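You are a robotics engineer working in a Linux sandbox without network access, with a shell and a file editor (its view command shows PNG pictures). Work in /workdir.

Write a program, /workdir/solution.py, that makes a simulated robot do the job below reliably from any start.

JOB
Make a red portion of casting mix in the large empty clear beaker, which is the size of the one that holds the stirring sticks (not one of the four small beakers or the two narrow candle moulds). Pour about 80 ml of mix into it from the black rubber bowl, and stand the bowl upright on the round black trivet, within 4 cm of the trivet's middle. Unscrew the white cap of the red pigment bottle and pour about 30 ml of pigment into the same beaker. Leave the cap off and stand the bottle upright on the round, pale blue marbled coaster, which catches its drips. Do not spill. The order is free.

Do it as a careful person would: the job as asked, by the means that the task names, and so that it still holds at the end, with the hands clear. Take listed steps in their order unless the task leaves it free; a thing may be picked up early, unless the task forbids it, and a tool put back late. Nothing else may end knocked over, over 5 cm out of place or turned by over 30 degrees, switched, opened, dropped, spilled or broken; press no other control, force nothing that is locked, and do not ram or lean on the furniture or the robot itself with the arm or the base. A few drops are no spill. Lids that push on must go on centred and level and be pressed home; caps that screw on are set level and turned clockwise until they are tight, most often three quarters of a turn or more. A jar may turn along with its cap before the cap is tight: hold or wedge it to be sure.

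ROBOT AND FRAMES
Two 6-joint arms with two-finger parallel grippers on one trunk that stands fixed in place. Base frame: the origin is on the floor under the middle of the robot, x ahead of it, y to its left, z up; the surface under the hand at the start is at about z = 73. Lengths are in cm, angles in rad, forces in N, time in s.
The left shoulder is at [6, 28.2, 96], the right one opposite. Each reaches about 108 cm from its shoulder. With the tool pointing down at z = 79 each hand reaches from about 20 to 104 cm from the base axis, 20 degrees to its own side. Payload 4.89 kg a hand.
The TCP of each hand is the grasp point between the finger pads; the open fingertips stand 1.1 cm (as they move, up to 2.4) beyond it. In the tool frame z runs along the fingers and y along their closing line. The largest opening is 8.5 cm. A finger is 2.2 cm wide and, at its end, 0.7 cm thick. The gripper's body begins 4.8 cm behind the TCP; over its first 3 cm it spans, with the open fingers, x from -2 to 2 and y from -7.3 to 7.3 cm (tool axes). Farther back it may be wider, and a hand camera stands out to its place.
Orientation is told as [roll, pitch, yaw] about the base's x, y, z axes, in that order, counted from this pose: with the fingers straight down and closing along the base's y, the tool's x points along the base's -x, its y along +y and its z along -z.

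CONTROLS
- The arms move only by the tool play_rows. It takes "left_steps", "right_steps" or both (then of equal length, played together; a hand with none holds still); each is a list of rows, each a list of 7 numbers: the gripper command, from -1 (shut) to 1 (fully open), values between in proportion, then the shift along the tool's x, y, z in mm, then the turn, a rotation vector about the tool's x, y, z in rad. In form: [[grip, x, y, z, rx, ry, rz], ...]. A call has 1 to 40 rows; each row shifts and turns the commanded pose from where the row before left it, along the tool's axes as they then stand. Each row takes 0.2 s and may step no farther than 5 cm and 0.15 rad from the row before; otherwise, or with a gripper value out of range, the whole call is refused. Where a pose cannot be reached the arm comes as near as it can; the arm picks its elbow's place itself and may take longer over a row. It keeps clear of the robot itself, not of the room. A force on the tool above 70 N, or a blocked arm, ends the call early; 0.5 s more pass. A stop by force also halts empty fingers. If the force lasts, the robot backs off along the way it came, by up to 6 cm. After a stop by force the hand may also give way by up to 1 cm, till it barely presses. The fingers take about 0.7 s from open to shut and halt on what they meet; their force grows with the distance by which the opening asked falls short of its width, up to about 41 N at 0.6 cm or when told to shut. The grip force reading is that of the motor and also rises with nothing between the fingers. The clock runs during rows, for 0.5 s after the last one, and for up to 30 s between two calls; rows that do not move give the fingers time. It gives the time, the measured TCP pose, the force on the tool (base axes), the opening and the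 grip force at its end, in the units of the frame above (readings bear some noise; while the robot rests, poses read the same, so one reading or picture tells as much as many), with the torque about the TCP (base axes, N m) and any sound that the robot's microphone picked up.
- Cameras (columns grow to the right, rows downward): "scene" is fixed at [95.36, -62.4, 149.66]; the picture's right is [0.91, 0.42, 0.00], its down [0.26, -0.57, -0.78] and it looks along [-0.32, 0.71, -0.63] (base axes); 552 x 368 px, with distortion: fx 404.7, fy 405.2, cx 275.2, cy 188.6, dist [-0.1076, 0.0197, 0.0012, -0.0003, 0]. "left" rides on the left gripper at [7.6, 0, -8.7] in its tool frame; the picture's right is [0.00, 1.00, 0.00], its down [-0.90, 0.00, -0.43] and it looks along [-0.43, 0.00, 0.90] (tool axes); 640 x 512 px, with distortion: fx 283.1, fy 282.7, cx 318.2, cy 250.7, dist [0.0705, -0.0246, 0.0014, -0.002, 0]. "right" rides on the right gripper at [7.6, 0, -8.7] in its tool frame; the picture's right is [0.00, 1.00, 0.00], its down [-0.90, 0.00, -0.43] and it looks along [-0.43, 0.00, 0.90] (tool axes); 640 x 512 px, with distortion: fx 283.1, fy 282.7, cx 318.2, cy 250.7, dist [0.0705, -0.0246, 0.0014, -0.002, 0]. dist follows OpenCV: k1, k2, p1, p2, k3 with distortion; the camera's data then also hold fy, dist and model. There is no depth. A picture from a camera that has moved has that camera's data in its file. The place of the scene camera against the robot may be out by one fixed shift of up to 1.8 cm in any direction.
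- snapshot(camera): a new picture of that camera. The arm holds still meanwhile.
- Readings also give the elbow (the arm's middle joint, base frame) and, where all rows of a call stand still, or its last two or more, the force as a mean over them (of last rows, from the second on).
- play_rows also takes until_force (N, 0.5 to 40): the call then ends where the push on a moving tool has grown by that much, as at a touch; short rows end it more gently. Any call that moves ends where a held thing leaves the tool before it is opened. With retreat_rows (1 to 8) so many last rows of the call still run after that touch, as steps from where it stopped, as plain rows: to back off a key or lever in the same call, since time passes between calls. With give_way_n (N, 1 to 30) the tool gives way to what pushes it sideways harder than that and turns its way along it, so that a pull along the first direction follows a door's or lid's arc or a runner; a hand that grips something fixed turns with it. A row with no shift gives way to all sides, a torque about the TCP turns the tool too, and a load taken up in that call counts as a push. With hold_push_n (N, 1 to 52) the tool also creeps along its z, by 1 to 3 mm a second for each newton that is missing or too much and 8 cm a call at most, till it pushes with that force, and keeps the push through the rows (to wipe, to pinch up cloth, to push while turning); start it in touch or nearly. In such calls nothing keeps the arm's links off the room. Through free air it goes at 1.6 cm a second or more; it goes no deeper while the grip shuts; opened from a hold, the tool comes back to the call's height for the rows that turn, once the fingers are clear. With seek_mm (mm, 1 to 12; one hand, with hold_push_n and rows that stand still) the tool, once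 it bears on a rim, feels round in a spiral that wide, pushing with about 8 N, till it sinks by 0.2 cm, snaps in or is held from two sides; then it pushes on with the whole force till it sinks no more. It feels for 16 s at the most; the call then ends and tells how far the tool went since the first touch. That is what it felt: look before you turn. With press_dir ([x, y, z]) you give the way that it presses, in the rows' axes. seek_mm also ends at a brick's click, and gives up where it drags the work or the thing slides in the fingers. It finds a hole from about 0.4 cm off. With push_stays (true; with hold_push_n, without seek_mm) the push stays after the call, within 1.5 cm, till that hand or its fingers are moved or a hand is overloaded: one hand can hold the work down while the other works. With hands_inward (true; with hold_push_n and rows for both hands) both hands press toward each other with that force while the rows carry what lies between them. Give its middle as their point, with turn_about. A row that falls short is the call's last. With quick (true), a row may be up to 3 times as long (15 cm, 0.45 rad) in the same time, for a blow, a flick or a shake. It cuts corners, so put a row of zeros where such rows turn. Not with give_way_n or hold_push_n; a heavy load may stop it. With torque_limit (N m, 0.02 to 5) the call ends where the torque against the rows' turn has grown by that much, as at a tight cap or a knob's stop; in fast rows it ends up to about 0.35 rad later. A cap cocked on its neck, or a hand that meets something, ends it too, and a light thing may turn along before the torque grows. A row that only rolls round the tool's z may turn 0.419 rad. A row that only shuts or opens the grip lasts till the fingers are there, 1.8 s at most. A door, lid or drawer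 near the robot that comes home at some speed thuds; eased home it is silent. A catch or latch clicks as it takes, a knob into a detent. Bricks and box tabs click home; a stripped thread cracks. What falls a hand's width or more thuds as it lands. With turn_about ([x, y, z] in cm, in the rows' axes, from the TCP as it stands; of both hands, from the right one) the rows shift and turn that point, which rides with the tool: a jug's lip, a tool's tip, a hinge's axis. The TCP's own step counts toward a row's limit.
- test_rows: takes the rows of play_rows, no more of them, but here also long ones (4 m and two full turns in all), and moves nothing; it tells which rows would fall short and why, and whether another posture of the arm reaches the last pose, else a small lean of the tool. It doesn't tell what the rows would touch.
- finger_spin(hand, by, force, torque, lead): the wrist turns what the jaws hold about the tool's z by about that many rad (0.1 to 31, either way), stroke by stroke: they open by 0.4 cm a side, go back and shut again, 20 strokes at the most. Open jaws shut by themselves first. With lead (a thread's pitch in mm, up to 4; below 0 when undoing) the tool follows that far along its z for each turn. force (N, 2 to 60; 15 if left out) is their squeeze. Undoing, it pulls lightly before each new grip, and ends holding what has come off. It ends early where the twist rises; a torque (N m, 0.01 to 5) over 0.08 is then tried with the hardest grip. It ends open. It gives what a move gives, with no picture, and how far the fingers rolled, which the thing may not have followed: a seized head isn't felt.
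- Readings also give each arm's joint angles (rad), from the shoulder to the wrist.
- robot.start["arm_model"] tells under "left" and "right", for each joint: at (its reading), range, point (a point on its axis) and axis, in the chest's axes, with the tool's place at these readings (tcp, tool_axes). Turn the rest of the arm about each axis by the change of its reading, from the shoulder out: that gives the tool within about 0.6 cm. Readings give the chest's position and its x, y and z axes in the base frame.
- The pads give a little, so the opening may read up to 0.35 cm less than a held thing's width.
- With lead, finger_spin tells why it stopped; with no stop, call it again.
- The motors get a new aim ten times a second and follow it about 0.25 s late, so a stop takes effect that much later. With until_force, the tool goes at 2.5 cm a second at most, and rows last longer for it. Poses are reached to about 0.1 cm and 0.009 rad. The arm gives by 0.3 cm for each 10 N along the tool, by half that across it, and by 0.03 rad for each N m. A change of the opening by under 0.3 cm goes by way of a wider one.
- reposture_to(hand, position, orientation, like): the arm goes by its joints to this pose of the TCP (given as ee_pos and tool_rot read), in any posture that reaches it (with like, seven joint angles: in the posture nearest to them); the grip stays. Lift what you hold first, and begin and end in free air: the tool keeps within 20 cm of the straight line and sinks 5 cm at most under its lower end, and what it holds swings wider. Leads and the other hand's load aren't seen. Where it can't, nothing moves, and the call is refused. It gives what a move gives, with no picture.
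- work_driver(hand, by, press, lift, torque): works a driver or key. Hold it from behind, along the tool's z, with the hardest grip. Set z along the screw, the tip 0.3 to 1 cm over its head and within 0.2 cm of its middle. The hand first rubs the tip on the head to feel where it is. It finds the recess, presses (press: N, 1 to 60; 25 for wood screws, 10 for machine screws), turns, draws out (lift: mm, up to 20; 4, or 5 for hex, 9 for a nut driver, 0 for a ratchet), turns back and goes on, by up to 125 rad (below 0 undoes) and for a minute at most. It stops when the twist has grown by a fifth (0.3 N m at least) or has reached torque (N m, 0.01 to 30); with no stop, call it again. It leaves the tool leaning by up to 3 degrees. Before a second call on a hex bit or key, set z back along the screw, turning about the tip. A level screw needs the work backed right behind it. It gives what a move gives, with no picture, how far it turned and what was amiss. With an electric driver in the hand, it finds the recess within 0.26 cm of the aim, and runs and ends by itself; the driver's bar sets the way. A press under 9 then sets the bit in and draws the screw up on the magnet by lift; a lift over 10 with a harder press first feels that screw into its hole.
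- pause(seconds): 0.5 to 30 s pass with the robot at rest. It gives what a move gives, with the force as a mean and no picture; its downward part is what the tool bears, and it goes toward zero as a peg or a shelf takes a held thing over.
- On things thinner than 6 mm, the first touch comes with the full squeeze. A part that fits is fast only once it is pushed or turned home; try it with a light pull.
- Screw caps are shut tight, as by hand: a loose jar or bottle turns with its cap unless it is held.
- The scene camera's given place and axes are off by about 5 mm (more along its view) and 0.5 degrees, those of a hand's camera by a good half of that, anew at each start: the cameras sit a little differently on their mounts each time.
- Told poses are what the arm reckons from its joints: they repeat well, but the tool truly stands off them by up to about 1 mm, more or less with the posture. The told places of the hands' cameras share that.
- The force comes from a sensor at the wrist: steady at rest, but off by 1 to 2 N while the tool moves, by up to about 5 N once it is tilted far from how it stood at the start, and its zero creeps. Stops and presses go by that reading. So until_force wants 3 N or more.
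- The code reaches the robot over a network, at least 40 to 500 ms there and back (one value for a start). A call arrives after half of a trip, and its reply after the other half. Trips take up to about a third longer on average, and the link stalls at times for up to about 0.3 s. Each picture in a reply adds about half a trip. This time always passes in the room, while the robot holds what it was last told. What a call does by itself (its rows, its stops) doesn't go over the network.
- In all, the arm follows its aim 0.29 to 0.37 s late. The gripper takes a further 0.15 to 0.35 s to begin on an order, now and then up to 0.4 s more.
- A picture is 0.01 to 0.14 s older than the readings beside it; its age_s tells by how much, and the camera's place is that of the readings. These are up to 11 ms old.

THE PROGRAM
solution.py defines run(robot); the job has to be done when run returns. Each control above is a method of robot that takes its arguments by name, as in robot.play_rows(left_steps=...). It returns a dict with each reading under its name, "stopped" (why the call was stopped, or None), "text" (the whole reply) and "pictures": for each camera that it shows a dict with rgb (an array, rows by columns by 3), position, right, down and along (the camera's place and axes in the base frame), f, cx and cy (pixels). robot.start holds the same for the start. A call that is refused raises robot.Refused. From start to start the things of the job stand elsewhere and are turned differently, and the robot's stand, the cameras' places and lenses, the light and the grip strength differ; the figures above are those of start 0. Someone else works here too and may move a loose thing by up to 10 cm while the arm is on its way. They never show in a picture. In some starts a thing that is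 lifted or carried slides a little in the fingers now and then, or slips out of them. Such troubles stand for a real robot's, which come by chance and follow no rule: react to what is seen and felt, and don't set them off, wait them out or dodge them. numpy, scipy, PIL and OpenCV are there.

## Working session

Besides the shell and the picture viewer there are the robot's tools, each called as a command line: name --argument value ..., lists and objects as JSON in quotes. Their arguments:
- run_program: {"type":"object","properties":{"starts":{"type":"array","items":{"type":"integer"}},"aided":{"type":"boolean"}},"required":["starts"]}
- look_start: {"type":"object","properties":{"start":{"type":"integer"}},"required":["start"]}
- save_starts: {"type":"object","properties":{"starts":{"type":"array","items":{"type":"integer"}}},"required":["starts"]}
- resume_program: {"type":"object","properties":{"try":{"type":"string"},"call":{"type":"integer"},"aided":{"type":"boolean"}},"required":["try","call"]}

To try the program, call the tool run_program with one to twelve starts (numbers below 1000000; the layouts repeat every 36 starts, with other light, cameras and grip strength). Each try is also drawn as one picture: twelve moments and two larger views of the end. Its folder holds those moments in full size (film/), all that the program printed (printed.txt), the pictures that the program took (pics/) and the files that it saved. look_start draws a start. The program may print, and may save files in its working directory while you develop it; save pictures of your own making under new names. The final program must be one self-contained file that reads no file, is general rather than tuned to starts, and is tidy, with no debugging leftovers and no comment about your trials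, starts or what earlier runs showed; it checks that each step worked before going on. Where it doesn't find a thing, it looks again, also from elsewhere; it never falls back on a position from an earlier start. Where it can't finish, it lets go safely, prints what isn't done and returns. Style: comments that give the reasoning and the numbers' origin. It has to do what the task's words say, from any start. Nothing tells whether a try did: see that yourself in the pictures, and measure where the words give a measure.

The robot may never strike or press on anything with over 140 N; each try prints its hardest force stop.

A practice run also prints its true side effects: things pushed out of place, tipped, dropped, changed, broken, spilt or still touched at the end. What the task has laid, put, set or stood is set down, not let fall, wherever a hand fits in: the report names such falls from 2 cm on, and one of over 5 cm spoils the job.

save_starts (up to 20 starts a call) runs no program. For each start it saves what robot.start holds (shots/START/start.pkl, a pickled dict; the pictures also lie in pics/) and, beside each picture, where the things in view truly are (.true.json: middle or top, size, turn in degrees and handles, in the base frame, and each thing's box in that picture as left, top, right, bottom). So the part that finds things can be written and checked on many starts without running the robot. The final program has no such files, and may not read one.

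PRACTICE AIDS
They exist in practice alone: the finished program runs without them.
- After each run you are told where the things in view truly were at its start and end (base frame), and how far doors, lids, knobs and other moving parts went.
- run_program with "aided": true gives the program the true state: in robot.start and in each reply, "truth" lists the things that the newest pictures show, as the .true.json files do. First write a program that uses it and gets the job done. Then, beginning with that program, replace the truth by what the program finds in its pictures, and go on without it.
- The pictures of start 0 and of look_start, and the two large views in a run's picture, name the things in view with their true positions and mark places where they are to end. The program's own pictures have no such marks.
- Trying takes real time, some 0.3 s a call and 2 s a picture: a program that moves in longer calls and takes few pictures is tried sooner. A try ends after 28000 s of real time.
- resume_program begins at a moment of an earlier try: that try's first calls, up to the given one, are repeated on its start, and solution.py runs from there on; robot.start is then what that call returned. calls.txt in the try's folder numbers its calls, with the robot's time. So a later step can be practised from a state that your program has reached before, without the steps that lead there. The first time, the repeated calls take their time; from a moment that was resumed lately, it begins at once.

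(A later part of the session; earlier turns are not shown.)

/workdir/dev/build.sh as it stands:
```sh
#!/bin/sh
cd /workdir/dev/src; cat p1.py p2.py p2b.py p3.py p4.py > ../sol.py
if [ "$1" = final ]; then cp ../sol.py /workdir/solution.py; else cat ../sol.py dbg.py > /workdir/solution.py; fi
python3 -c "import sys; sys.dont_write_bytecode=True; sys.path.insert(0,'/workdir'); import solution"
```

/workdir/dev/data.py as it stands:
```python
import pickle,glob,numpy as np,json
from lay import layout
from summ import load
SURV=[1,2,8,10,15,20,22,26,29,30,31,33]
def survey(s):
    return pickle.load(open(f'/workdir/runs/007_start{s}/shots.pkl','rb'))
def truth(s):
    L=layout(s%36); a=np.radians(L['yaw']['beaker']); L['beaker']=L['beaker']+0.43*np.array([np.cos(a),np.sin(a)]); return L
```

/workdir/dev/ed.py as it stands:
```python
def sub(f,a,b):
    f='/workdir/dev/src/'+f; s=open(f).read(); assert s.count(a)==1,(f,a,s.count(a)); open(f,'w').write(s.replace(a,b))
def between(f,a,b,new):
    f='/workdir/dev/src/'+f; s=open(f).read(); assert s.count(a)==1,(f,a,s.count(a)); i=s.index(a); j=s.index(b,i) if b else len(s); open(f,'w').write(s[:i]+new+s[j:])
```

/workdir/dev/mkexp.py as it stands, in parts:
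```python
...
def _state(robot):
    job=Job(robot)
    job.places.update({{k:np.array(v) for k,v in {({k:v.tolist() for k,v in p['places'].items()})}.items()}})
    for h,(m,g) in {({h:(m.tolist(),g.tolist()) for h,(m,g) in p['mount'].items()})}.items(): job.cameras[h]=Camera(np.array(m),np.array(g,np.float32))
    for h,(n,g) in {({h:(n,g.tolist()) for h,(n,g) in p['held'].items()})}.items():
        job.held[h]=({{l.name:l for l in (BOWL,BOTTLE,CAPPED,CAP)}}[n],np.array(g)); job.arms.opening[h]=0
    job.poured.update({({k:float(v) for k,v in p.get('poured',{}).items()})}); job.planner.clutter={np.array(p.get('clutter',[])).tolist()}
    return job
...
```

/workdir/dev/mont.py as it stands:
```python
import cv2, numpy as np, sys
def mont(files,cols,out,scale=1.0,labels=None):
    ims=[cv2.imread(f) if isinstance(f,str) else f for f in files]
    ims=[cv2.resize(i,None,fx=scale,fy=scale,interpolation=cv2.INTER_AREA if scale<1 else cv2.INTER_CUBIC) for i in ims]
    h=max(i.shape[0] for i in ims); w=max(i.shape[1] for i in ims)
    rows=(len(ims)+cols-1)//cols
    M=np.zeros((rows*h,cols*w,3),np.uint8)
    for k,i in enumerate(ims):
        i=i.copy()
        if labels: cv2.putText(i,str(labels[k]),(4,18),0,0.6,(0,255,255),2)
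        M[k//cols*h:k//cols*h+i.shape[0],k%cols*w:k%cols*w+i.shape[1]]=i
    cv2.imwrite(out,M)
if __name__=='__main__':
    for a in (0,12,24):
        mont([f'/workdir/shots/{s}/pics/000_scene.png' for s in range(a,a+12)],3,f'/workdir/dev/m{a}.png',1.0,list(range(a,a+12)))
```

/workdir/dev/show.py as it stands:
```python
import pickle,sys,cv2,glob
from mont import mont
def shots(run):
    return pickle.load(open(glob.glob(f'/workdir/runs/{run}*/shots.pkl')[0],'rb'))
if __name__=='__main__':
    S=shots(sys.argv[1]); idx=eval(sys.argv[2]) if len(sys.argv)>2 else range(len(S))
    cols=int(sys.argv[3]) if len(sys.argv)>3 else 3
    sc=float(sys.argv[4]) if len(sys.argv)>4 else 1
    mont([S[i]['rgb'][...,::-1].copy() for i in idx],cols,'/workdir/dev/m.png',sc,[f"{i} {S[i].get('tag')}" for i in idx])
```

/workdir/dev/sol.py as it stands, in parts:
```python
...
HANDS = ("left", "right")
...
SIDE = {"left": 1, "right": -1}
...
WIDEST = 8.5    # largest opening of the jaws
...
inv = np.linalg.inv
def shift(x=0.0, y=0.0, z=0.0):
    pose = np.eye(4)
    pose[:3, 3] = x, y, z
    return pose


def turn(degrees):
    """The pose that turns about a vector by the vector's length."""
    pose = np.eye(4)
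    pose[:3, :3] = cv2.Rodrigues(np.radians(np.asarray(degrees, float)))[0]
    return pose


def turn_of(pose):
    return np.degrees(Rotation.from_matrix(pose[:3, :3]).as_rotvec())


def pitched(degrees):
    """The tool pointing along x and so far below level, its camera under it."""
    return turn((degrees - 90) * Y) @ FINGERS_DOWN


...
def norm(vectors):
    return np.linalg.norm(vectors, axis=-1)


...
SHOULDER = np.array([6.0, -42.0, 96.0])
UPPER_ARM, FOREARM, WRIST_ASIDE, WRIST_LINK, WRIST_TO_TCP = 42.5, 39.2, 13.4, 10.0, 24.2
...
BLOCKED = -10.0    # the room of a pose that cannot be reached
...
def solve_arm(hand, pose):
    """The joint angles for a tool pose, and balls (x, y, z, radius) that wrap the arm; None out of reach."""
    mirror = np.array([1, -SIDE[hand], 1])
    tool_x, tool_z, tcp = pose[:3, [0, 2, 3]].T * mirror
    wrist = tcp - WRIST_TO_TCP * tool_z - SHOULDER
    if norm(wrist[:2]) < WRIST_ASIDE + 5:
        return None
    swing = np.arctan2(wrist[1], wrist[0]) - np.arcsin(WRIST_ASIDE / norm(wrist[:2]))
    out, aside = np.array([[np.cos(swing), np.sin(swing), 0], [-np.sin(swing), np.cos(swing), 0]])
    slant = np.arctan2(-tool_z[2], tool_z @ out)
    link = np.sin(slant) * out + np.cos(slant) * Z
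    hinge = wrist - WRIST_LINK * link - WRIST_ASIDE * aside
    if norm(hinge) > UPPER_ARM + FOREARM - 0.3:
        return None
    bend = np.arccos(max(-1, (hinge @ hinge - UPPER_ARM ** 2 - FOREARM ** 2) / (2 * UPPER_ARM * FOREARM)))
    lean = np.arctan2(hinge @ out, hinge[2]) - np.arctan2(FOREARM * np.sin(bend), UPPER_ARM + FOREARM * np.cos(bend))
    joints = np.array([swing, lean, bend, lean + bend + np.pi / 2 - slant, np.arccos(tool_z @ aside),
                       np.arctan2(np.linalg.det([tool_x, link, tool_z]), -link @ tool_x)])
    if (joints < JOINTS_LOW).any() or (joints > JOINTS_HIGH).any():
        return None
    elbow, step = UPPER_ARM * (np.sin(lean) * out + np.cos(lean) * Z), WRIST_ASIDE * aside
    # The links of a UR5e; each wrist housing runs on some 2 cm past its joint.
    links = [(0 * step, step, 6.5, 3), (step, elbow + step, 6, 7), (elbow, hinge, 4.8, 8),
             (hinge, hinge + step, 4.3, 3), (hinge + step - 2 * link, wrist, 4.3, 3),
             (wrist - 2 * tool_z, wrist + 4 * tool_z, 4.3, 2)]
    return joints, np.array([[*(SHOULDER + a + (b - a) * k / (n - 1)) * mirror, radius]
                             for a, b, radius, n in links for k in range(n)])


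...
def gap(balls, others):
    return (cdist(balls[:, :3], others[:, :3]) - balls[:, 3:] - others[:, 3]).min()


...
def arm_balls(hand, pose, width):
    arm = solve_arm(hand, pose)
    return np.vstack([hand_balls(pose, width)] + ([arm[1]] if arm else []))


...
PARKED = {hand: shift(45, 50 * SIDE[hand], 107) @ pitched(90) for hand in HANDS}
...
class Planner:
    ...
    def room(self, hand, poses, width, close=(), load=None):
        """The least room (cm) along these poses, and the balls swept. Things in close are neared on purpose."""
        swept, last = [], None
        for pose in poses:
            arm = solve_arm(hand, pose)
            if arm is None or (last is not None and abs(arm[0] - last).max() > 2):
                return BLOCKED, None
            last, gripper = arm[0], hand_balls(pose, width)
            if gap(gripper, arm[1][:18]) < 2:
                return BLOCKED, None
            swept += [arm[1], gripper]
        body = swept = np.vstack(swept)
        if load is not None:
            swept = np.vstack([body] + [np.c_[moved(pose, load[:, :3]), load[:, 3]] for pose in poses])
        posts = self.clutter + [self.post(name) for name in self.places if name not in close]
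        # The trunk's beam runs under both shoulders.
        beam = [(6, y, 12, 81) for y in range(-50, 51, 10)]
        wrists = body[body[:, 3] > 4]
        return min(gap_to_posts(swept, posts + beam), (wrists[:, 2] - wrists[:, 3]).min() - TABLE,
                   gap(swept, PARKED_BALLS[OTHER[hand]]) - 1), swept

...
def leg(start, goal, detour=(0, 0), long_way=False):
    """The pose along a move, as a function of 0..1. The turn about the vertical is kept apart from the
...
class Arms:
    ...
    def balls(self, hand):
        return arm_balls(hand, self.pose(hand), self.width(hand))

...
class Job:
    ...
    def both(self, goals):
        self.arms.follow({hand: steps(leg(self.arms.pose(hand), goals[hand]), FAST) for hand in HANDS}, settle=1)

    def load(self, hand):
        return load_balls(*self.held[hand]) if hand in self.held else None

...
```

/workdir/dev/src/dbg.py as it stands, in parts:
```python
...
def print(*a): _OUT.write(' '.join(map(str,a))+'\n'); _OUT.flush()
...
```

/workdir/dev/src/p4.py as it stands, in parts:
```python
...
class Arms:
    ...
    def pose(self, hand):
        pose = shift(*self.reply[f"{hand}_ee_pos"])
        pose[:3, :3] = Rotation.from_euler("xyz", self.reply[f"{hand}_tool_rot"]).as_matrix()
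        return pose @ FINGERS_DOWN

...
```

View /workdir/runs/014_start131/film.png

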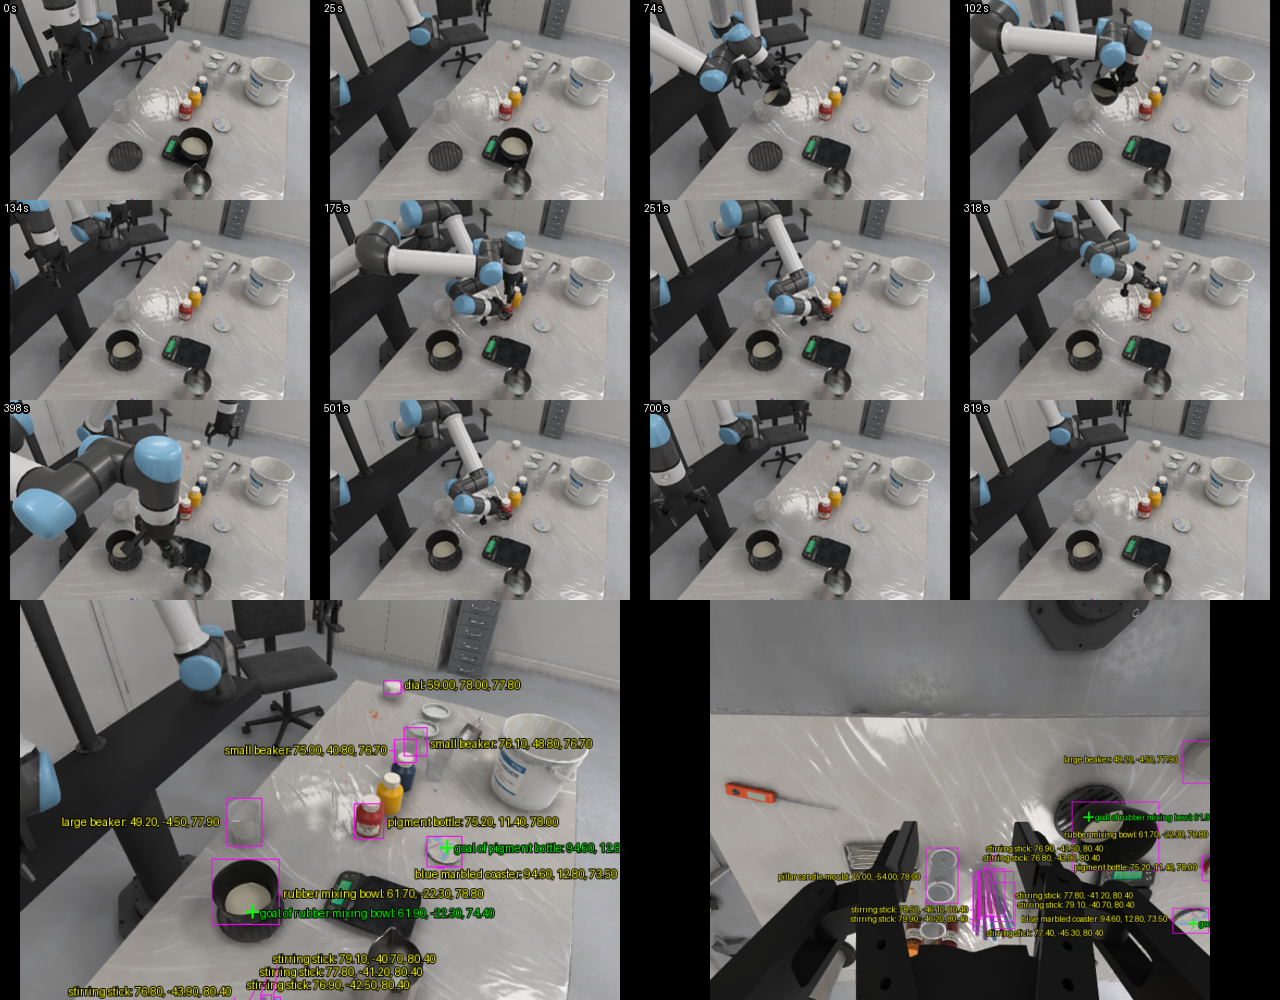

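```bash
cd /workdir/dev; grep -l test_rows exp/* | head; cat mkexp.py; grep -rh -i "would\|reach" ../runs/00*/printed.txt | cut -c1-400 | sort | uniq -c | sort -rn | head -8
```

```text
exp/e3.py
import sys,numpy as np
from show import shots
run,i,body=sys.argv[1],int(sys.argv[2]),open(sys.argv[3]).read()
p=shots(run)[i]
s=open('sol.py').read()+f'''
def _state(robot):
    job=Job(robot)
    job.places.update({{k:np.array(v) for k,v in {({k:v.tolist() for k,v in p['places'].items()})}.items()}})
    for h,(m,g) in {({h:(m.tolist(),g.tolist()) for h,(m,g) in p['mount'].items()})}.items(): job.cameras[h]=Camera(np.array(m),np.array(g,np.float32))
    for h,(n,g) in {({h:(n,g.tolist()) for h,(n,g) in p['held'].items()})}.items():
        job.held[h]=({{l.name:l for l in (BOWL,BOTTLE,CAPPED,CAP)}}[n],np.array(g)); job.arms.opening[h]=0
    job.poured.update({({k:float(v) for k,v in p.get('poured',{}).items()})}); job.planner.clutter={np.array(p.get('clutter',[])).tolist()}
    return job
'''+body+open('src/dbg.py').read()
open('../solution.py','w').write(s)
      2 every row is in reach
      1 left hand out of reach, approached as far as the arm can: row 8 (row 8: the arm would meet the robot's body; short by 3.6 cm and 0.052 rad)
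```

```bash
cd /workdir/dev; cat > exp/g1.py <<'EOF'

def run(robot):
    job=_state(robot); A=job.arms; job.arms.opening['left']=0; job.arms.opening['right']=5.6
    def rows(h,path):
        poses=[A.pose(h),*path]
        return [np.r_[2*A.opening[h]/WIDEST-1,10*n[:3,3],np.radians(turn_of(n))].tolist() for n in (inv(a)@b for a,b in zip(poses,poses[1:]))]
    R=A.pose('right'); Lp=A.pose('left')
    r=robot.test_rows(right_steps=rows('right',[shift(z=-k)@R for k in range(1,13)])); print({k:v for k,v in r.items()})
    r=robot.test_rows(right_steps=rows('right',[shift(z=-12)@R])); print(r['text'])
    r=robot.test_rows(right_steps=rows('right',[shift(z=2)@R,shift(z=-12)@R,R]),left_steps=rows('left',[shift(z=2)@Lp,Lp,Lp])); print(r['text'])
    r=robot.test_rows(right_steps=rows('right',[shift(z=2)@R])); print(r)
    print(robot.start['text'])
EOF
python3 mkexp.py 014_start131 37 exp/g1.py
```

```text
(no output)
```

resume_program --try "014_start131" --call 87

```text
start 131: the program ran to its end; ended at 173 s after 4 calls; force stops 0; side effects: red pigment is still touched; picture: runs/015_start131/film.png
truly, at the start (base frame, cm): rubber mixing bowl middle [87.2, -9.6, 80.3], turned -88.0 degrees; large beaker middle [49.2, -4.5, 77.9], turned 81.0 degrees; trivet top [61.9, -22.3, 74.4], turned -48.0 degrees; pigment bottle middle [76.1, 10.7, 78.0], turned 11.0 degrees; blue marbled coaster middle [94.6, 12.8, 73.5], turned 11.0 degrees; blue pigment cap middle [77.5, 31.5, 82.5], turned -95.0 degrees; yellow pigment cap middle [77.0, 21.5, 82.5], turned -80.0 degrees; pigment bottle middle [77.5, 31.5, 78.0], turned -95.0 degrees; small beaker middle [75.0, 40.8, 76.7], turned -80.0 degrees; pigment bottle middle [77.0, 21.5,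 78.0], turned -80.0 degrees; red pigment cap middle [76.1, 10.7, 82.5], turned 11.0 degrees; small beaker middle [76.1, 48.8, 76.7], turned -105.0 degrees; small beaker middle [84.9, 39.8, 76.7], turned -65.0 degrees; trivet middle [61.9, -22.3, 73.7], turned -48.0 degrees; small beaker middle [85.5, 48.3, 76.7], turned -90.0 degrees
truly, at the end (base frame, cm): rubber mixing bowl middle [61.7, -22.3, 78.8], turned -107.0 degrees; large beaker middle [49.2, -4.5, 77.9], turned 81.0 degrees; trivet top [61.9, -22.3, 74.4], turned -48.0 degrees; pigment bottle middle [76.0, 10.8, 78.0], turned 12.0 degrees; blue marbled coaster middle [94.6, 12.8, 73.5], turned 11.0 degrees; red pigment cap middle [76.0, 10.8, 82.5], turned 12.0 degrees; pigment bottle middle [77.0, 21.5, 78.0], turned -80.0 degrees; yellow pigment cap middle [77.0, 21.5, 82.5], turned -80.0 degrees; unit button middle [78.1, -5.2, 75.1], slid to -0.0 (shut 0.0, open 0.1); timer button middle [76.5, -5.6, 74.8], slid to -0.0 (shut 0.0, open 0.1); pigment bottle middle [77.5, 31.5, 78.0], turned -95.0 degrees; blue pigment cap middle [77.5, 31.5, 82.5], turned -95.0 degrees; digital scale middle [84.5, -9.7, 74.3], turned -88.0 degrees; ribbed scale mat middle [87.3, -9.5, 75.8], turned -88.0 degrees; power button middle [76.8, -14.4, 74.8], slid to -0.0 (shut 0.0, open 0.1); tare button middle [78.4, -14.7, 75.1], slid to -0.0 (shut 0.0, open 0.1)
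truly, parts that move: dial turns from 0 (shut) to 355 (open) degrees: 0 at the start, 0 to 0 on the way, 0 at the end; power button slides from 0 (shut) to 1 (open) mm: -0 at the start, -0 to -0 on the way, -0 at the end; tare button slides from 0 (shut) to 1 (open) mm: -0 at the start, -0 to -0 on the way, -0 at the end; timer button slides from 0 (shut) to 1 (open) mm: -0 at the start, -0 to -0 on the way, -0 at the end; unit button slides from 0 (shut) to 1 (open) mm: -0 at the start, -0 to -0 on the way, -0 at the end
```

```bash
cd /workdir/runs; cat $(ls -d 015*)/log.txt | cut -c1-1500
```

```text
{'stopped': None, 'text': 'right hand would fall short: row 10, 11, 12 (row 10: the arm would meet the other arm; short by 1.0 cm and 0.0 rad; no clear posture reaches the last pose from here)', 'right hand would fall short': 'row 10, 11, 12 (row 10: the arm would meet the other arm; short by 1.0 cm and 0.0 rad; no clear posture reaches the last pose from here)', 'pictures': {}}
right hand would fall short: row 1 (row 1: the arm would meet the other arm; short by 3.0 cm and 0.0 rad; no clear posture reaches the last pose from here)
right hand would fall short: row 2 (row 2: the arm would meet the other arm; short by 3.8 cm and 0.0 rad; another posture of the arm reaches the last pose)
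{'stopped': None, 'text': 'every row is in reach', 'every row is in reach': '', 'pictures': {}}
clock: 172.8
left_ee_pos: [75.84, 10.42, 77.8]
left_tool_rot: [-0.002, -0.963, 1.049]
left_wrist_force: [-0.6, -0.8, -0.4]
left_mean force: [-1.05, -0.9, -0.15]
left_wrist_torque: [0.14, -0.07, 0.0]
left_grip_width: 6.6
left_finger_force: 42.8
left_joint angles: [0.51, 1.044, 0.0, 1.251, 2.316, 2.532, 1.546]
left_elbow: [37.68, 23.5, 117.4]
right_ee_pos: [76.17, 10.73, 95.69]
right_tool_rot: [0.0, 0.003, 0.52]
right_wrist_force: [0.3, 0.1, 0.0]
right_mean force: [-0.12, -0.42, 0.22]
right_wrist_torque: [0.0, 0.06, 0.0]
right_grip_width: 5.6
right_finger_force: 0.0
right_joint angles: [0.49, 1.105, 0.0, 0.344, 1.443, 1.571, -0.028]
right_elbow: [39.09, -23.52, 115.1]
right joints allow a turn about the tool's z of: [2.967, -2.967]
chest position: [0.01, 0.03, 96.0]
chest axes: [[1.0, 0.0, 0.0], [0.0, 1.0, 0.0], [0.0, 0.0, 1.0]]
END 172.8 {'bowl': 76.9, 'bottle': 0.0}
```

```bash
cd /workdir/dev; cat > exp/g2.py <<'EOF'

def run(robot):
    import re
    job=Job(robot); A=job.arms; job.both(PARKED); rng=np.random.default_rng(int(robot.start['left_ee_pos'][0]*100)); data=[]
    def rows(h,path):
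        poses=[A.pose(h),*path]
        return [np.r_[1,10*n[:3,3],np.radians(turn_of(n))].tolist() for n in (inv(a)@b for a,b in zip(poses,poses[1:]))]
    def rnd(h):
        while 1:
            P=shift(rng.uniform(35,95),SIDE[h]*rng.uniform(-20,35),rng.uniform(77,105))@turn(rng.uniform(-180,180)*Z)@pitched(rng.uniform(30,140))
            w=leg(PARKED[h],P); path=[w(t) for t in np.linspace(0,1,7)[1:]]
            if job.planner.room(h,[PARKED[h]]+path,8.5)[0]>BLOCKED: return path
    while len(data)<250:
        a,b=rng.permutation(HANDS); pa,pb=rnd(a),rnd(b)
        Ba,Bb=arm_balls(a,pa[-1],8.5),arm_balls(b,pb[-1],8.5); g=gap(Ba,Bb)
        if not 10<g<18: continue
        d=Ba[rng.integers(len(Ba)),:3]-Bb[rng.integers(len(Bb)),:3]; d/=norm(d)
        app=[shift(*d*k*.7)@pb[-1] for k in range(1,35)]
        if any(solve_arm(b,p) is None for p in app[::3]) or gap(Ba,arm_balls(b,app[-1],8.5))>2: continue
        try: t=robot.test_rows(**{a+'_steps':rows(a,pa+pa[-1:]*34),b+'_steps':rows(b,pb+app)})['text']
        except robot.Refused as e: t=str(e)
        data.append((str(a),str(b),pa,pb+app,t))
    pickle.dump(data,open('guard.pkl','wb'))
EOF
cat sol.py exp/g2.py src/dbg.py > ../solution.py
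```

```text
(no output)
```

run_program --starts '[0,1]' --aided true

```text
start 0: the program ran to its end; ended at 47 s after 251 calls; force stops 0; side effects: none; picture: runs/016_start0/film.png
truly, at the start (base frame, cm): rubber mixing bowl middle [82.2, -9.6, 80.3], turned -88.0 degrees; large beaker middle [46.7, 10.5, 77.9], turned -138.0 degrees; trivet top [45.7, -23.3, 74.4], turned 38.0 degrees; pigment bottle middle [77.0, 6.2, 78.0], turned -132.0 degrees; blue marbled coaster middle [94.3, 16.6, 73.5], turned 16.0 degrees; blue pigment cap middle [72.5, 31.5, 82.5], turned -95.0 degrees; yellow pigment cap middle [72.0, 21.5, 82.5], turned -80.0 degrees; pigment bottle middle [72.5, 31.5, 78.0], turned -95.0 degrees; trivet middle [45.7, -23.3, 73.7], turned 38.0 degrees; pigment bottle middle [72.0, 21.5, 78.0], turned -80.0 degrees; small beaker middle [70.0, 40.8, 76.7], turned -80.0 degrees; red pigment cap middle [77.0, 6.2, 82.5], turned -132.0 degrees; small beaker middle [79.9, 39.8, 76.7], turned -65.0 degrees; power button middle [71.8, -14.4, 74.8], slid to -0.0 (shut 0.0, open 0.1); tare button middle [73.4, -14.7, 75.1], slid to -0.0 (shut 0.0, open 0.1); small beaker middle [71.1, 48.8, 76.7], turned -105.0 degrees
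truly, at the end (base frame, cm): rubber mixing bowl middle [82.2, -9.6, 80.3], turned -88.0 degrees; large beaker middle [46.7, 10.5, 77.9], turned -138.0 degrees; trivet top [45.7, -23.3, 74.4], turned 38.0 degrees; pigment bottle middle [77.0, 6.2, 78.0], turned -132.0 degrees; blue marbled coaster middle [94.3, 16.6, 73.5], turned 16.0 degrees; stirring stick middle [71.8, -43.9, 80.4], turned -81.0 degrees; stirring stick middle [72.4, -45.3, 80.4], turned -50.0 degrees; stirring stick middle [71.9, -42.5, 80.4], turned -111.0 degrees; stirring stick middle [73.5, -46.1, 80.4], turned -21.0 degrees; stirring stick middle [72.8, -41.2, 80.4], turned -143.0 degrees; pillar candle mould middle [70.0, -54.0, 78.0], turned -90.0 degrees; stirring stick middle [74.9, -46.2, 80.4], turned 8.0 degrees; small beaker middle [71.1, 48.8, 76.7], turned -105.0 degrees; stirring stick middle [74.1, -40.7, 80.4], turned -174.0 degrees; small beaker middle [70.0, 40.8, 76.7], turned -80.0 degrees; blue pigment cap middle [72.5, 31.5, 82.5], turned -95.0 degrees
truly, parts that move: power button slides from 0 (shut) to 1 (open) mm: -0 at the start, -0 to -0 on the way, -0 at the end; tare button slides from 0 (shut) to 1 (open) mm: -0 at the start, -0 to -0 on the way, -0 at the end

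start 1: the program ran to its end; ended at 111 s after 251 calls; force stops 0; side effects: none; picture: runs/016_start1/film.png
truly, at the start (base frame, cm): rubber mixing bowl middle [92.2, -9.6, 80.3], turned -88.0 degrees; large beaker middle [55.8, 6.1, 77.9], turned -106.0 degrees; trivet top [61.4, -44.5, 74.4], turned -121.0 degrees; pigment bottle middle [75.1, 10.8, 78.0], turned -139.0 degrees; blue marbled coaster middle [101.4, 14.0, 73.5], turned 8.0 degrees; red pigment cap middle [75.1, 10.8, 82.5], turned -139.0 degrees; trivet middle [61.4, -44.5, 73.7], turned -121.0 degrees; power button middle [81.8, -14.4, 74.8], slid to -0.0 (shut 0.0, open 0.1); tare button middle [83.4, -14.7, 75.1], slid to -0.0 (shut 0.0, open 0.1); timer button middle [81.5, -5.6, 74.8], slid to -0.0 (shut 0.0, open 0.1); yellow pigment cap middle [82.0, 21.5, 82.5], turned -80.0 degrees
truly, at the end (base frame, cm): rubber mixing bowl middle [92.2, -9.6, 80.3], turned -88.0 degrees; large beaker middle [55.8, 6.1, 77.9], turned -106.0 degrees; trivet top [61.4, -44.5, 74.4], turned -121.0 degrees; pigment bottle middle [75.1, 10.8, 78.0], turned -139.0 degrees; blue marbled coaster middle [101.4, 14.0, 73.5], turned 8.0 degrees; trivet middle [61.4, -44.5, 73.7], turned -121.0 degrees; dial middle [64.0, 78.0, 77.8], turned to 0.0 degrees (shut 0.0, open 355.0)
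truly, parts that move: power button slides from 0 (shut) to 1 (open) mm: -0 at the start, -0 to -0 on the way, -0 at the end; tare button slides from 0 (shut) to 1 (open) mm: -0 at the start, -0 to -0 on the way, -0 at the end; timer button slides from 0 (shut) to 1 (open) mm: -0 at the start, -0 to -0 on the way, -0 at the end; dial turns from 0 (shut) to 355 (open) degrees: 0 at the start, 0 to 0 on the way, 0 at the end
```

```bash
cd /workdir/dev; ./build.sh; cat > t31.py <<'EOF'
import pickle,glob,sys,re,collections
exec(open('/workdir/dev/sol.py').read())
D=sum((pickle.load(open(f,'rb')) for f in glob.glob('/workdir/runs/016*/guard.pkl')),[])
print(collections.Counter(tuple(re.findall(r'\(row \d+: ([^;]*)',d[4])) for d in D).most_common(8))
names=['fing']*8+['body']*0
nm=(['fing']*4+['body'])*2+['body']*3+['cam']*2+['body']+['sh']*3+['up']*7+['fore']*8+['w1']*3+['w2']*3+['w3']*2
B=[]
for a,b,pa,pb,t in D:
    m=re.findall(r'(\w+) hand would fall short: [^(]*\(row (\d+): ([^;]*)',t)
    if len(m)==1 and m[0][0]==b and 'other arm' in m[0][2] and int(m[0][1])>7: B.append((a,b,pa[-1],pb[int(m[0][1])-2],pb[int(m[0][1])-1]))
pickle.dump(B,open('guardB.pkl','wb'))
G=[]
for a,b,A,P,Q in B:
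    x,y=arm_balls(a,A,8.5),arm_balls(b,P,8.5); M=cdist(x[:,:3],y[:,:3])-x[:,3:]-y[:,3]; i,j=np.unravel_index(M.argmin(),M.shape); G.append((M.min(),'-'.join(sorted((nm[i],nm[j])))))
print(len(B),np.percentile([g for g,_ in G],[0,10,25,50,75,90,97,100]).round(1))
c=collections.defaultdict(list)
for g,n in G: c[n].append(g)
for n,v in c.items(): print(n,len(v),np.percentile(v,[0,25,50,75,100]).round(1))
EOF
python3 t31.py
```

```text
[(('the arm would meet the other arm',), 330), ((), 169), (('the arm would meet the other arm', "the arm would meet the robot's body"), 1)]
330 [-4.9 -1.7 -0.7 -0.2  0.2  0.8  3.2  5.7]
body-w3 38 [-1.2 -0.6  0.1  0.4  1. ]
body-fing 35 [-3.8 -2.4 -1.2 -0.6 -0. ]
w2-w3 47 [-0.7 -0.2 -0.   0.2  0.7]
body-cam 18 [-3.8 -2.6 -1.9 -1.  -0.4]
body-w2 38 [-1.  -0.5 -0.2 -0.   0.9]
up-w3 20 [-0.7  1.9  2.8  4.   5.2]
fing-w1 4 [-0.1 -0.1  0.3  0.7  0.9]
fing-w2 20 [-0.6 -0.3 -0.1  0.4  1.4]
fore-w2 1 [-0.2 -0.2 -0.2 -0.2 -0.2]
w2-w2 3 [-0.8 -0.7 -0.5 -0.   0.5]
body-up 6 [-0.1  0.8  2.   2.4  2.5]
body-body 13 [-4.9 -2.3 -1.6 -1.  -0.4]
fing-fore 1 [0.7 0.7 0.7 0.7 0.7]
w3-w3 8 [-0.4 -0.3 -0.   0.3  0.4]
cam-fing 8 [-3.6 -2.4 -1.7 -0.9 -0.6]
w1-w2 2 [-0.6 -0.6 -0.5 -0.5 -0.5]
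cam-w2 13 [-0.9 -0.4 -0.3 -0.   0.3]
cam-cam 1 [-2.8 -2.8 -2.8 -2.8 -2.8]
fing-w3 17 [-0.5 -0.2  0.1  0.1  1.2]
cam-fore 2 [-0.6 -0.1  0.3  0.8  1.2]
w1-w3 9 [-0.7 -0.4 -0.2  0.1  0.3]
up-w2 2 [4.  4.4 4.8 5.3 5.7]
fing-fing 6 [-2.9 -1.5 -1.  -1.  -0.4]
body-w1 4 [-1.1 -0.7 -0.4 -0.   0.3]
fore-w3 3 [-0.2 -0.   0.1  0.4  0.7]
cam-w3 9 [-0.7 -0.5  0.2  0.4  0.8]
body-fore 1 [1.5 1.5 1.5 1.5 1.5]
cam-up 1 [-0.1 -0.1 -0.1 -0.1 -0.1]
```

```bash
cd /workdir/dev; cat > t32.py <<'EOF'
import pickle
exec(open('/workdir/dev/sol.py').read())
from show import shots
B=pickle.load(open('guardB.pkl','rb')); p=shots('014_start131')[37]; B.append(('left','right',p['TL'],shift(z=-9)@p['TR'],None))
nm=(['fing']*4+['body'])*2+['body']*3+['cam']*2+['body']+['sh']*3+['up']*7+['fore']*8+['w1']*3+['w2']*3+['w3']*2
for a,b,A,P,Q in B:
    T={a:A,b:P}; x,y=arm_balls('left',T['left'],8.5),arm_balls('right',T['right'],8.5); M=cdist(x[:,:3],y[:,:3])-x[:,3:]-y[:,3]; i,j=np.unravel_index(M.argmin(),M.shape)
    if M.min()>1.3 or 'up' in (nm[i],nm[j]): print('%.1f'%M.min(),nm[i],i,nm[j],j,x[i,:3].round(),y[j,:3].round(),solve_arm('left',T['left'])[0][:3].round(1),solve_arm('right',T['right'])[0][:3].round(1),'upup %.1f'%M[19:26,19:26].min())
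EOF
python3 t32.py
```

```text
0.4 up 23 w3 40 [ 22.  25. 118.] [ 26.  16. 114.] [0.2 0.7 1.8] [1.  0.4 1.7] upup 39.4
3.2 up 25 w3 40 [ 37.  25. 123.] [ 44.  15. 117.] [0.1 0.9 1.2] [0.8 0.5 1.5] upup 37.2
-0.5 w3 40 up 23 [ 28. -26. 118.] [ 19. -28. 121.] [1.1 0.7 1.3] [0.  0.5 1.7] upup 30.7
4.9 w3 40 up 24 [ 38. -21. 121.] [ 27. -30. 125.] [0.9 0.5 1.3] [-0.1  0.6  1.3] upup 38.4
-0.1 up 25 body 12 [ 36.  18. 118.] [ 45.  12. 118.] [0.3 1.  0.8] [0.7 0.4 1.4] upup 37.1
2.3 body 12 up 25 [ 43.  -6. 113.] [ 40. -19. 112.] [0.7 0.3 1.6] [0.3 1.2 0.5] upup 43.1
2.8 w3 40 up 24 [ 36. -22. 115.] [ 36. -35. 118.] [0.9 0.7 1.4] [-0.2  0.9  1.4] upup 39.3
0.5 body 15 up 21 [ 18. -24.  98.] [ 13. -26. 105.] [1.3 0.7 1.9] [0.3 0.9 1.1] upup 31.0
2.8 w3 40 up 24 [ 38. -23. 111.] [ 30. -27. 121.] [0.9 0.7 1.3] [0.1 0.8 1. ] upup 33.0
5.2 up 25 w3 40 [ 40.  28. 121.] [ 36.  13. 124.] [0.  0.9 1.2] [0.8 0.3 1.6] upup 47.2
5.7 w2 39 up 25 [ 31.  -3. 113.] [ 38. -17. 114.] [0.8 0.3 2. ] [0.3 1.1 0.7] upup 44.0
4.0 up 25 w2 39 [ 30.   8. 113.] [ 25.  -5. 112.] [0.6 1.2 1. ] [0.8 0.1 2.3] upup 39.6
2.5 up 25 body 12 [ 38.  23. 120.] [ 42.  10. 122.] [0.2 1.  1. ] [0.8 0.3 1.5] upup 44.6
1.6 up 22 body 12 [ 25.  29. 107.] [ 24.  17. 108.] [-0.   1.1  0.8] [1.  0.4 1.7] upup 48.2
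2.7 w3 40 up 25 [ 47. -10. 109.] [ 40. -20. 115.] [0.7 0.5 1.5] [0.2 1.1 0.8] upup 37.1
3.6 up 25 w3 40 [ 32.  10. 113.] [ 31.  -3. 110.] [0.6 1.2 1. ] [0.7 0.2 2.2] upup 36.8
4.6 up 24 w3 40 [ 29.  23. 119.] [ 36.  11. 113.] [0.2 0.9 1. ] [0.8 0.6 1.7] upup 33.5
3.2 w3 40 up 24 [ 39. -22. 116.] [ 28. -27. 123.] [0.9 0.6 1.4] [0.1 0.7 1.2] upup 33.0
1.5 fore 33 body 15 [51. 15. 97.] [ 58.  13. 102.] [0.5 0.7 1.7] [0.7 0.7 1.2] upup 18.7
4.7 w3 40 up 24 [ 30. -11. 119.] [ 26. -25. 123.] [0.9 0.3 1.7] [0.2 0.7 1. ] upup 44.7
-0.7 up 23 w3 40 [ 22.  23. 116.] [ 24.  15. 111.] [0.3 0.8 0.9] [1.  0.5 1.8] upup 32.9
-0.5 up 22 w3 40 [ 16.  29. 115.] [ 22.  22. 113.] [-0.1  0.4  2.7] [1.1 0.5 1.6] upup 38.5
-0.1 up 22 cam 13 [ 10.  26. 115.] [ 16.  25. 111.] [0.4 0.5 1.4] [1.1 0.3 2. ] upup 37.8
2.4 w3 40 up 24 [ 23. -14. 120.] [ 18. -24. 127.] [1.  0.3 1.8] [0.3 0.5 1.5] upup 38.7
1.3 fing 6 w2 37 [61. -9. 97.] [ 66. -13. 101.] [0.5 0.7 1.3] [0.3 0.9 1.2] upup 29.6
4.8 w3 40 up 25 [ 43. -20. 124.] [ 38. -34. 126.] [0.8 0.6 1.2] [-0.2  0.8  2. ] upup 41.2
2.0 w3 40 up 25 [ 33.   0. 109.] [ 28.  -9. 116.] [0.7 0.3 2.1] [0.7 1.1 0.3] upup 30.6
3.8 w3 40 up 25 [ 32.   4. 105.] [ 35. -10. 108.] [0.7 0.3 2.3] [0.5 1.3 1.1] upup 37.2
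2.7 up 25 w3 40 [ 34.  24. 125.] [ 42.  14. 122.] [0.2 0.8 0.7] [0.8 0.4 1.5] upup 39.0
1.7 up 25 w3 40 [ 45.  31. 114.] [ 55.  23. 114.] [-0.1  1.1  0.7] [0.8 0.9 0.9] upup 32.8
2.4 body 12 up 25 [ 43.  -5. 114.] [ 38. -17. 115.] [0.7 0.3 1.7] [0.3 1.1 0.2] upup 42.2
1.4 w2 37 fing 7 [ 69.  13. 109.] [ 62.  12. 105.] [0.2 0.9 1. ] [0.4 0.7 1. ] upup 29.0
1.4 fore 33 cam 13 [64. 10. 91.] [69.  7. 97.] [0.5 1.  1.3] [0.5 1.1 0.6] upup 12.9
```

```bash
cd /workdir/dev; cat > t32.py <<'EOF'
import pickle
src=open('/workdir/dev/sol.py').read()
from show import shots
B=pickle.load(open('guardB.pkl','rb')); p=shots('014_start131')[37]
for e,r in ((5,6),(5.7,6),(6,6),(5,6.5),(7,5)):
    exec(src.replace("(elbow, hinge, 4.8, 8),",f"(elbow, hinge, 4.8, 8), (elbow+.5*step,elbow+step+{e}*aside,{r},2),"))
    G=[gap(arm_balls(a,A,8.5),arm_balls(b,P,8.5)) for a,b,A,P,Q in B]
    print(e,r,np.percentile(G,[0,10,25,50,75,90,97,100]).round(1),gap(solve_arm('left',p['TL'])[1],solve_arm('right',shift(z=-9)@p['TR'])[1]))
EOF
python3 t32.py
```

```text
5 6 [-4.9 -1.7 -0.7 -0.2  0.2  0.5  1.4  3.2] 4.160758935295078
5.7 6 [-4.9 -1.8 -0.7 -0.2  0.1  0.5  1.4  3.2] 2.95211833044403
6 6 [-4.9 -1.9 -0.7 -0.3  0.1  0.5  1.4  3.2] 2.4351568057345503
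5 6.5 [-4.9 -1.8 -0.7 -0.2  0.1  0.5  1.3  3.1] 3.1607589352950782
7 5 [-4.9 -1.8 -0.7 -0.2  0.2  0.5  1.4  3.2] 2.7176094579472956
```

```bash
cd /workdir/dev; cat > t32.py <<'EOF'
import pickle
src=open('/workdir/dev/sol.py').read()
from show import shots
B=pickle.load(open('guardB.pkl','rb')); p=shots('014_start131')[37]
exec(src)
def loc(h,T,balls):
    q=solve_arm(h,T)[0]; m=np.array([1,-SIDE[h],1]); out,aside=np.array([[np.cos(q[0]),np.sin(q[0]),0],[-np.sin(q[0]),np.cos(q[0]),0]])
    u=np.sin(q[1])*out+np.cos(q[1])*Z; v=np.cos(q[1])*out-np.sin(q[1])*Z
    L=(balls[:,:3]*m-SHOULDER-UPPER_ARM*u)@np.array([u,v,aside]).T; k=(norm(L-[0,0,16])-balls[:,3]).argmin(); return L[k].round(1),balls[k,3]
for a,b,A,P,Q in B+[('left','right',p['TL'],shift(z=-9)@p['TR'],None)]:
    x,y=arm_balls(a,A,8.5),arm_balls(b,P,8.5); g=gap(x,y)
    if g>1.55 or Q is None:
        o=min([(loc(a,A,y),a),(loc(b,P,x),b)],key=lambda t:norm(t[0][0]-[0,0,16])); print('%.1f'%g,o[1],*o[0])
EOF
python3 t32.py
```

```text
3.2 left [ 2.2  9.8 22.4] 4.3
4.9 right [-4.  11.  23.5] 4.3
2.3 right [ 6.1  2.1 24.7] 4.7
2.8 right [-10.6   0.3  26. ] 4.3
2.8 right [-8.9 10.3 21.8] 4.3
5.2 left [-1.2 -4.  28.3] 4.3
5.7 right [-2.6  0.  29.1] 4.3
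4.0 left [ 2.7  2.3 27.3] 4.3
2.5 left [ 6.1  1.5 25. ] 4.7
1.6 left [-16.5  -8.5  25.8] 4.3
2.7 right [ 5.8  8.6 21.2] 4.3
3.6 left [ 4.8  5.2 25.4] 4.3
4.6 left [-4.1 10.3 23.8] 4.3
3.2 right [-5.  12.9 16.8] 4.3
4.7 right [-6.1  8.1 26.1] 4.3
2.4 right [-9.5  9.9 20.9] 4.3
4.8 right [ 0.2  3.7 28. ] 4.3
2.0 right [ 5.2 10.5 17.2] 4.3
3.8 right [ 4.   3.8 26.4] 4.3
2.7 left [ 4.4  8.4 22.3] 4.3
1.7 left [ 8.   3.5 21.7] 4.3
2.4 right [ 7.2  4.5 23.4] 4.7
1.4 right [10.1  2.7 35.9] 6.0
```

```bash
cd /workdir/dev; cat > e.py <<'EOF'
from ed import *
sub('p3.py','''    # The links of a UR5e; each wrist housing runs on some 2 cm past its joint.
    links = [(0 * step, step, 6.5, 3), (step, elbow + step, 6, 7), (elbow, hinge, 4.8, 8),
             (hinge, hinge + step, 4.3, 3), (hinge + step - 2 * link, wrist, 4.3, 3),
             (wrist - 2 * tool_z, wrist + 4 * tool_z, 4.3, 2)]
''','''    # The links (from, to, radius, number of balls), as thick as test_rows finds them where the two arms meet.
    # The housings of the elbow and the wrist run on past their joints.
    links = [(0 * step, step, 6.5, 3), (step, elbow + step, 6, 7), (0.9 * elbow + step, elbow + 1.3 * step, 8.5, 2),
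             (elbow, hinge, 4.8, 8), (hinge, hinge + step, 4.3, 3), (hinge + step - 2 * link, wrist, 4.3, 3),
             (wrist - 2 * tool_z, wrist + 4 * tool_z, 4.3, 2)]
''')
sub('p3.py','''            if gap(gripper, arm[1][:18]) < 2:
''','''            if gap(gripper, arm[1][:-8]) < 2:    # the last eight balls are the wrist's
''')
EOF
python3 e.py; ./build.sh; cat > t30.py <<'EOF'
import pickle,glob,sys
exec(open('/workdir/dev/sol.py').read())
for d in sorted(glob.glob('/workdir/runs/01[1-4]*')):
    L=pickle.load(open(d+'/shots.pkl','rb')); G=[]
    for p in L:
        T={'left':p['TL'],'right':p['TR']}
        if 'unscrew' in p['tag']: T[p['cam']]=shift(z=-12)@T[p['cam']]
        a,b=solve_arm('left',T['left']),solve_arm('right',T['right'])
        if a and b: G.append((round(gap(a[1],b[1]),1),p['tag']))
    print(d[-8:],*min(G),end='; ')
EOF
python3 t30.py; cat t29.py
```

```text
_start38 11.2 persistent/pour; _start40 14.1 uncap/unscrew; _start41 7.1 uncap/unscrew; _start43 13.9 uncap/unscrew; _start49 9.7 uncap/unscrew; _start51 5.9 uncap/unscrew; _start54 5.0 uncap/unscrew; _start57 11.1 uncap/unscrew; _start65 9.4 uncap/unscrew; _start66 10.1 uncap/unscrew; start105 8.7 uncap/unscrew; _start73 14.6 uncap/unscrew; _start80 14.0 uncap/unscrew; _start89 12.6 look_from/look_past_load; _start92 9.3 uncap/unscrew; _start98 11.7 look_from/look_past_load; start108 6.9 looks/look_past_load; start110 11.3 _r/regauge; start124 7.3 looks/look_past_load; start125 12.0 uncap/unscrew; start130 12.5 uncap/unscrew; start131 0.8 uncap/unscrew; start132 10.4 _r/regauge; start134 14.1 uncap/unscrew; start140 2.8 uncap/unscrew; from vt import *
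for r in sys.argv[1:]:
    V,cams=logged(r); S=[v for v in V if 'survey' in v.p['tag']]; txt=r
    for k in range(0,len(S),10):
        vs=S[k:k+10]; ch=Chart(vs,(12,-75),(122,75),0.3); last=V[-1].p['places']['beaker']
        rated=[(sc,*settle(vs,'beaker',p)) for sc,p in candidates(ch,'beaker',TABLE,5)]
        t=[(a,b) for a,b,p in rated if apart(p,last)<1.5] or [(0,0)]; f=max([(a*b**3,a,b) for a,b,p in rated if apart(p,last)>1.5]+[(0,0,0)])
        txt+=' | %.3f/%.2f f %.3f/%.2f'%(*t[0],*f[1:])
    print(txt,flush=True)
```

```bash
cd /workdir/dev; export OMP_NUM_THREADS=1; (python3 t29.py 014_start140 014_start108 014_start110 014_start124 & python3 t29.py 014_start125 014_start130 014_start132 014_start134; wait); cat vt.py; head -12 ../runs/014_start140/log.txt | cut -c1-250
```

```text
014_start125 | 0.131/0.61 f 0.032/0.49 | 0.085/0.70 f 0.037/0.21 | 0.087/0.66 f 0.038/0.19 | 0.103/0.64 f 0.032/0.30
014_start140 | 0.054/0.41 f 0.067/0.21 | 0.096/0.53 f 0.056/0.25 | 0.045/0.54 f 0.054/0.26 | 0.040/0.58 f 0.068/0.24 | 0.058/0.44 f 0.072/0.23
014_start130 | 0.070/0.47 f 0.038/0.34 | 0.063/0.57 f 0.043/0.34 | 0.060/0.59 f 0.041/0.33 | 0.053/0.47 f 0.039/0.34
014_start108 | 0.099/0.42 f 0.044/0.36 | 0.069/0.55 f 0.047/0.40 | 0.070/0.55 f 0.043/0.36 | 0.069/0.47 f 0.041/0.36
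014_start132 | 0.086/0.47 f 0.044/0.33 | 0.072/0.62 f 0.044/0.32 | 0.078/0.63 f 0.041/0.40 | 0.074/0.55 f 0.043/0.32
014_start134 | 0.051/0.55 f 0.058/0.29 | 0.049/0.51 f 0.076/0.25 | 0.047/0.51 f 0.031/0.41 | 0.067/0.53 f 0.032/0.35
014_start110 | 0.049/0.56 f 0.074/0.29 | 0.053/0.62 f 0.068/0.31 | 0.051/0.61 f 0.076/0.29 | 0.052/0.59 f 0.072/0.32 | 0.052/0.57 f 0.070/0.34 | 0.052/0.66 f 0.071/0.31
014_start124 | 0.111/0.47 f 0.044/0.32 | 0.086/0.49 f 0.044/0.24 | 0.077/0.50 f 0.049/0.26 | 0.064/0.45 f 0.043/0.26
import time,sys
for f in ('p1','p2','p2b','p3'): exec(open(f'/workdir/dev/src/{f}.py').read())
from show import shots
from mont import mont
from data import *
def mk(p,cams,w=8.5):
    v=View(p,cams[p['cam']]); T=p['TL'] if p['cam']=='left' else p['TR']
    for part in finger_parts(w): v.hide(moved(T,part))
    return v
def views(s):
    cams={h:Camera(np.eye(4)) for h in HANDS}
    V=[mk(p,cams) for p in survey(s)]
    for c in cams.values():
        c.grey=np.percentile(np.vstack([v.rgb[::4,::4][v.shown[::4,::4]>0] for v in V[:10] if v.camera is c]),60,axis=0).astype(np.float32)
    return V,cams
def draw(v,items,crop=None,k=3,pad=15):
    im=np.clip(v.rgb[...,::-1],0,255).astype(np.uint8); im[v.shown==0]//=2
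    P=np.vstack([v.pixels(moved(T,c)) for T,sh in items for c,_ in outline(v,T,sh)])
    lo=np.clip(P.min(0)-pad,0,[600,480]).astype(int); hi=np.clip(P.max(0)+pad,lo+20,[640,512]).astype(int)
    if crop is None: lo=np.array([0,0]); hi=np.array([640,512]); k=1
    else: k=crop/max(hi-lo)
    im=cv2.resize(im[lo[1]:hi[1],lo[0]:hi[0]],None,fx=k,fy=k,interpolation=cv2.INTER_CUBIC)
    for u in ((P-lo+.5)*k-.5)[::3]: cv2.circle(im,(int(round(u[0])),int(round(u[1]))),1,(0,255,0),-1)
    return im
def logged(run):
    S=shots(run); V=[]; cams={h:Camera(*S[-1]['mount'][h]) for h in HANDS}
    for p in S:
        v=mk(p,cams,p['w'][p['cam']]); v.p=p; V.append(v)
    return V,cams
def tru(p,name):
    t=p['truth']; t=t['things'] if isinstance(t,dict) else t
    n={'bowl':'rubber mixing bowl','beaker':'large beaker','trivet':'trivet','coaster':'blue marbled coaster','bottle':'pigment bottle','capped bottle':'pigment bottle'}[name]
    x=[x for x in t if x['name']==n][0]; c=np.array((x.get('centre') or x.get('top'))[:2]); a=np.radians(x['yaw'])
    return c+(0.43*np.array([np.cos(a),np.sin(a)]) if name=='beaker' else 0)
    stock ['beaker']  0
    stock [] bowl[72.17, 0.5, 75.9]0.52 beaker[39.57, 1.95, 73.0]0.53 trivet[38.12, -25.66, 73.0]0.78 coaster[90.52, 6.07, 73.0]0.74 capped bottle[65.48, 21.17, 73.0]0.71 11
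53 > pick ( left bowl P[-6.25, 0.0, 7.75][-119.6, 119.6, -15.2])
69   confirm pic20 bowl 0.76 [ 0.19 -0.3 ]
71   confirm pic21 bowl 0.58 [-0.04  0.1 ]
81   regauge pic22 1v 0.35 0.73 [-0.01  0.01 -0.23] [1.3 0.2 0.2] 0.33  
81 > pour ( left)
      tight move the right arm -10.0
90   confirm pic23 beaker 0.69 [0.03 0.13]
92   confirm pic24 beaker 0.58 [0.12 0.07]
92   regauge pic25 1v 0.74 0.75 [ 0.03  0.04 -0.06] [-0.3  0.4  0. ] 0.33  
99   confirm pic26 beaker 0.60 [ 0.   -0.01]
```

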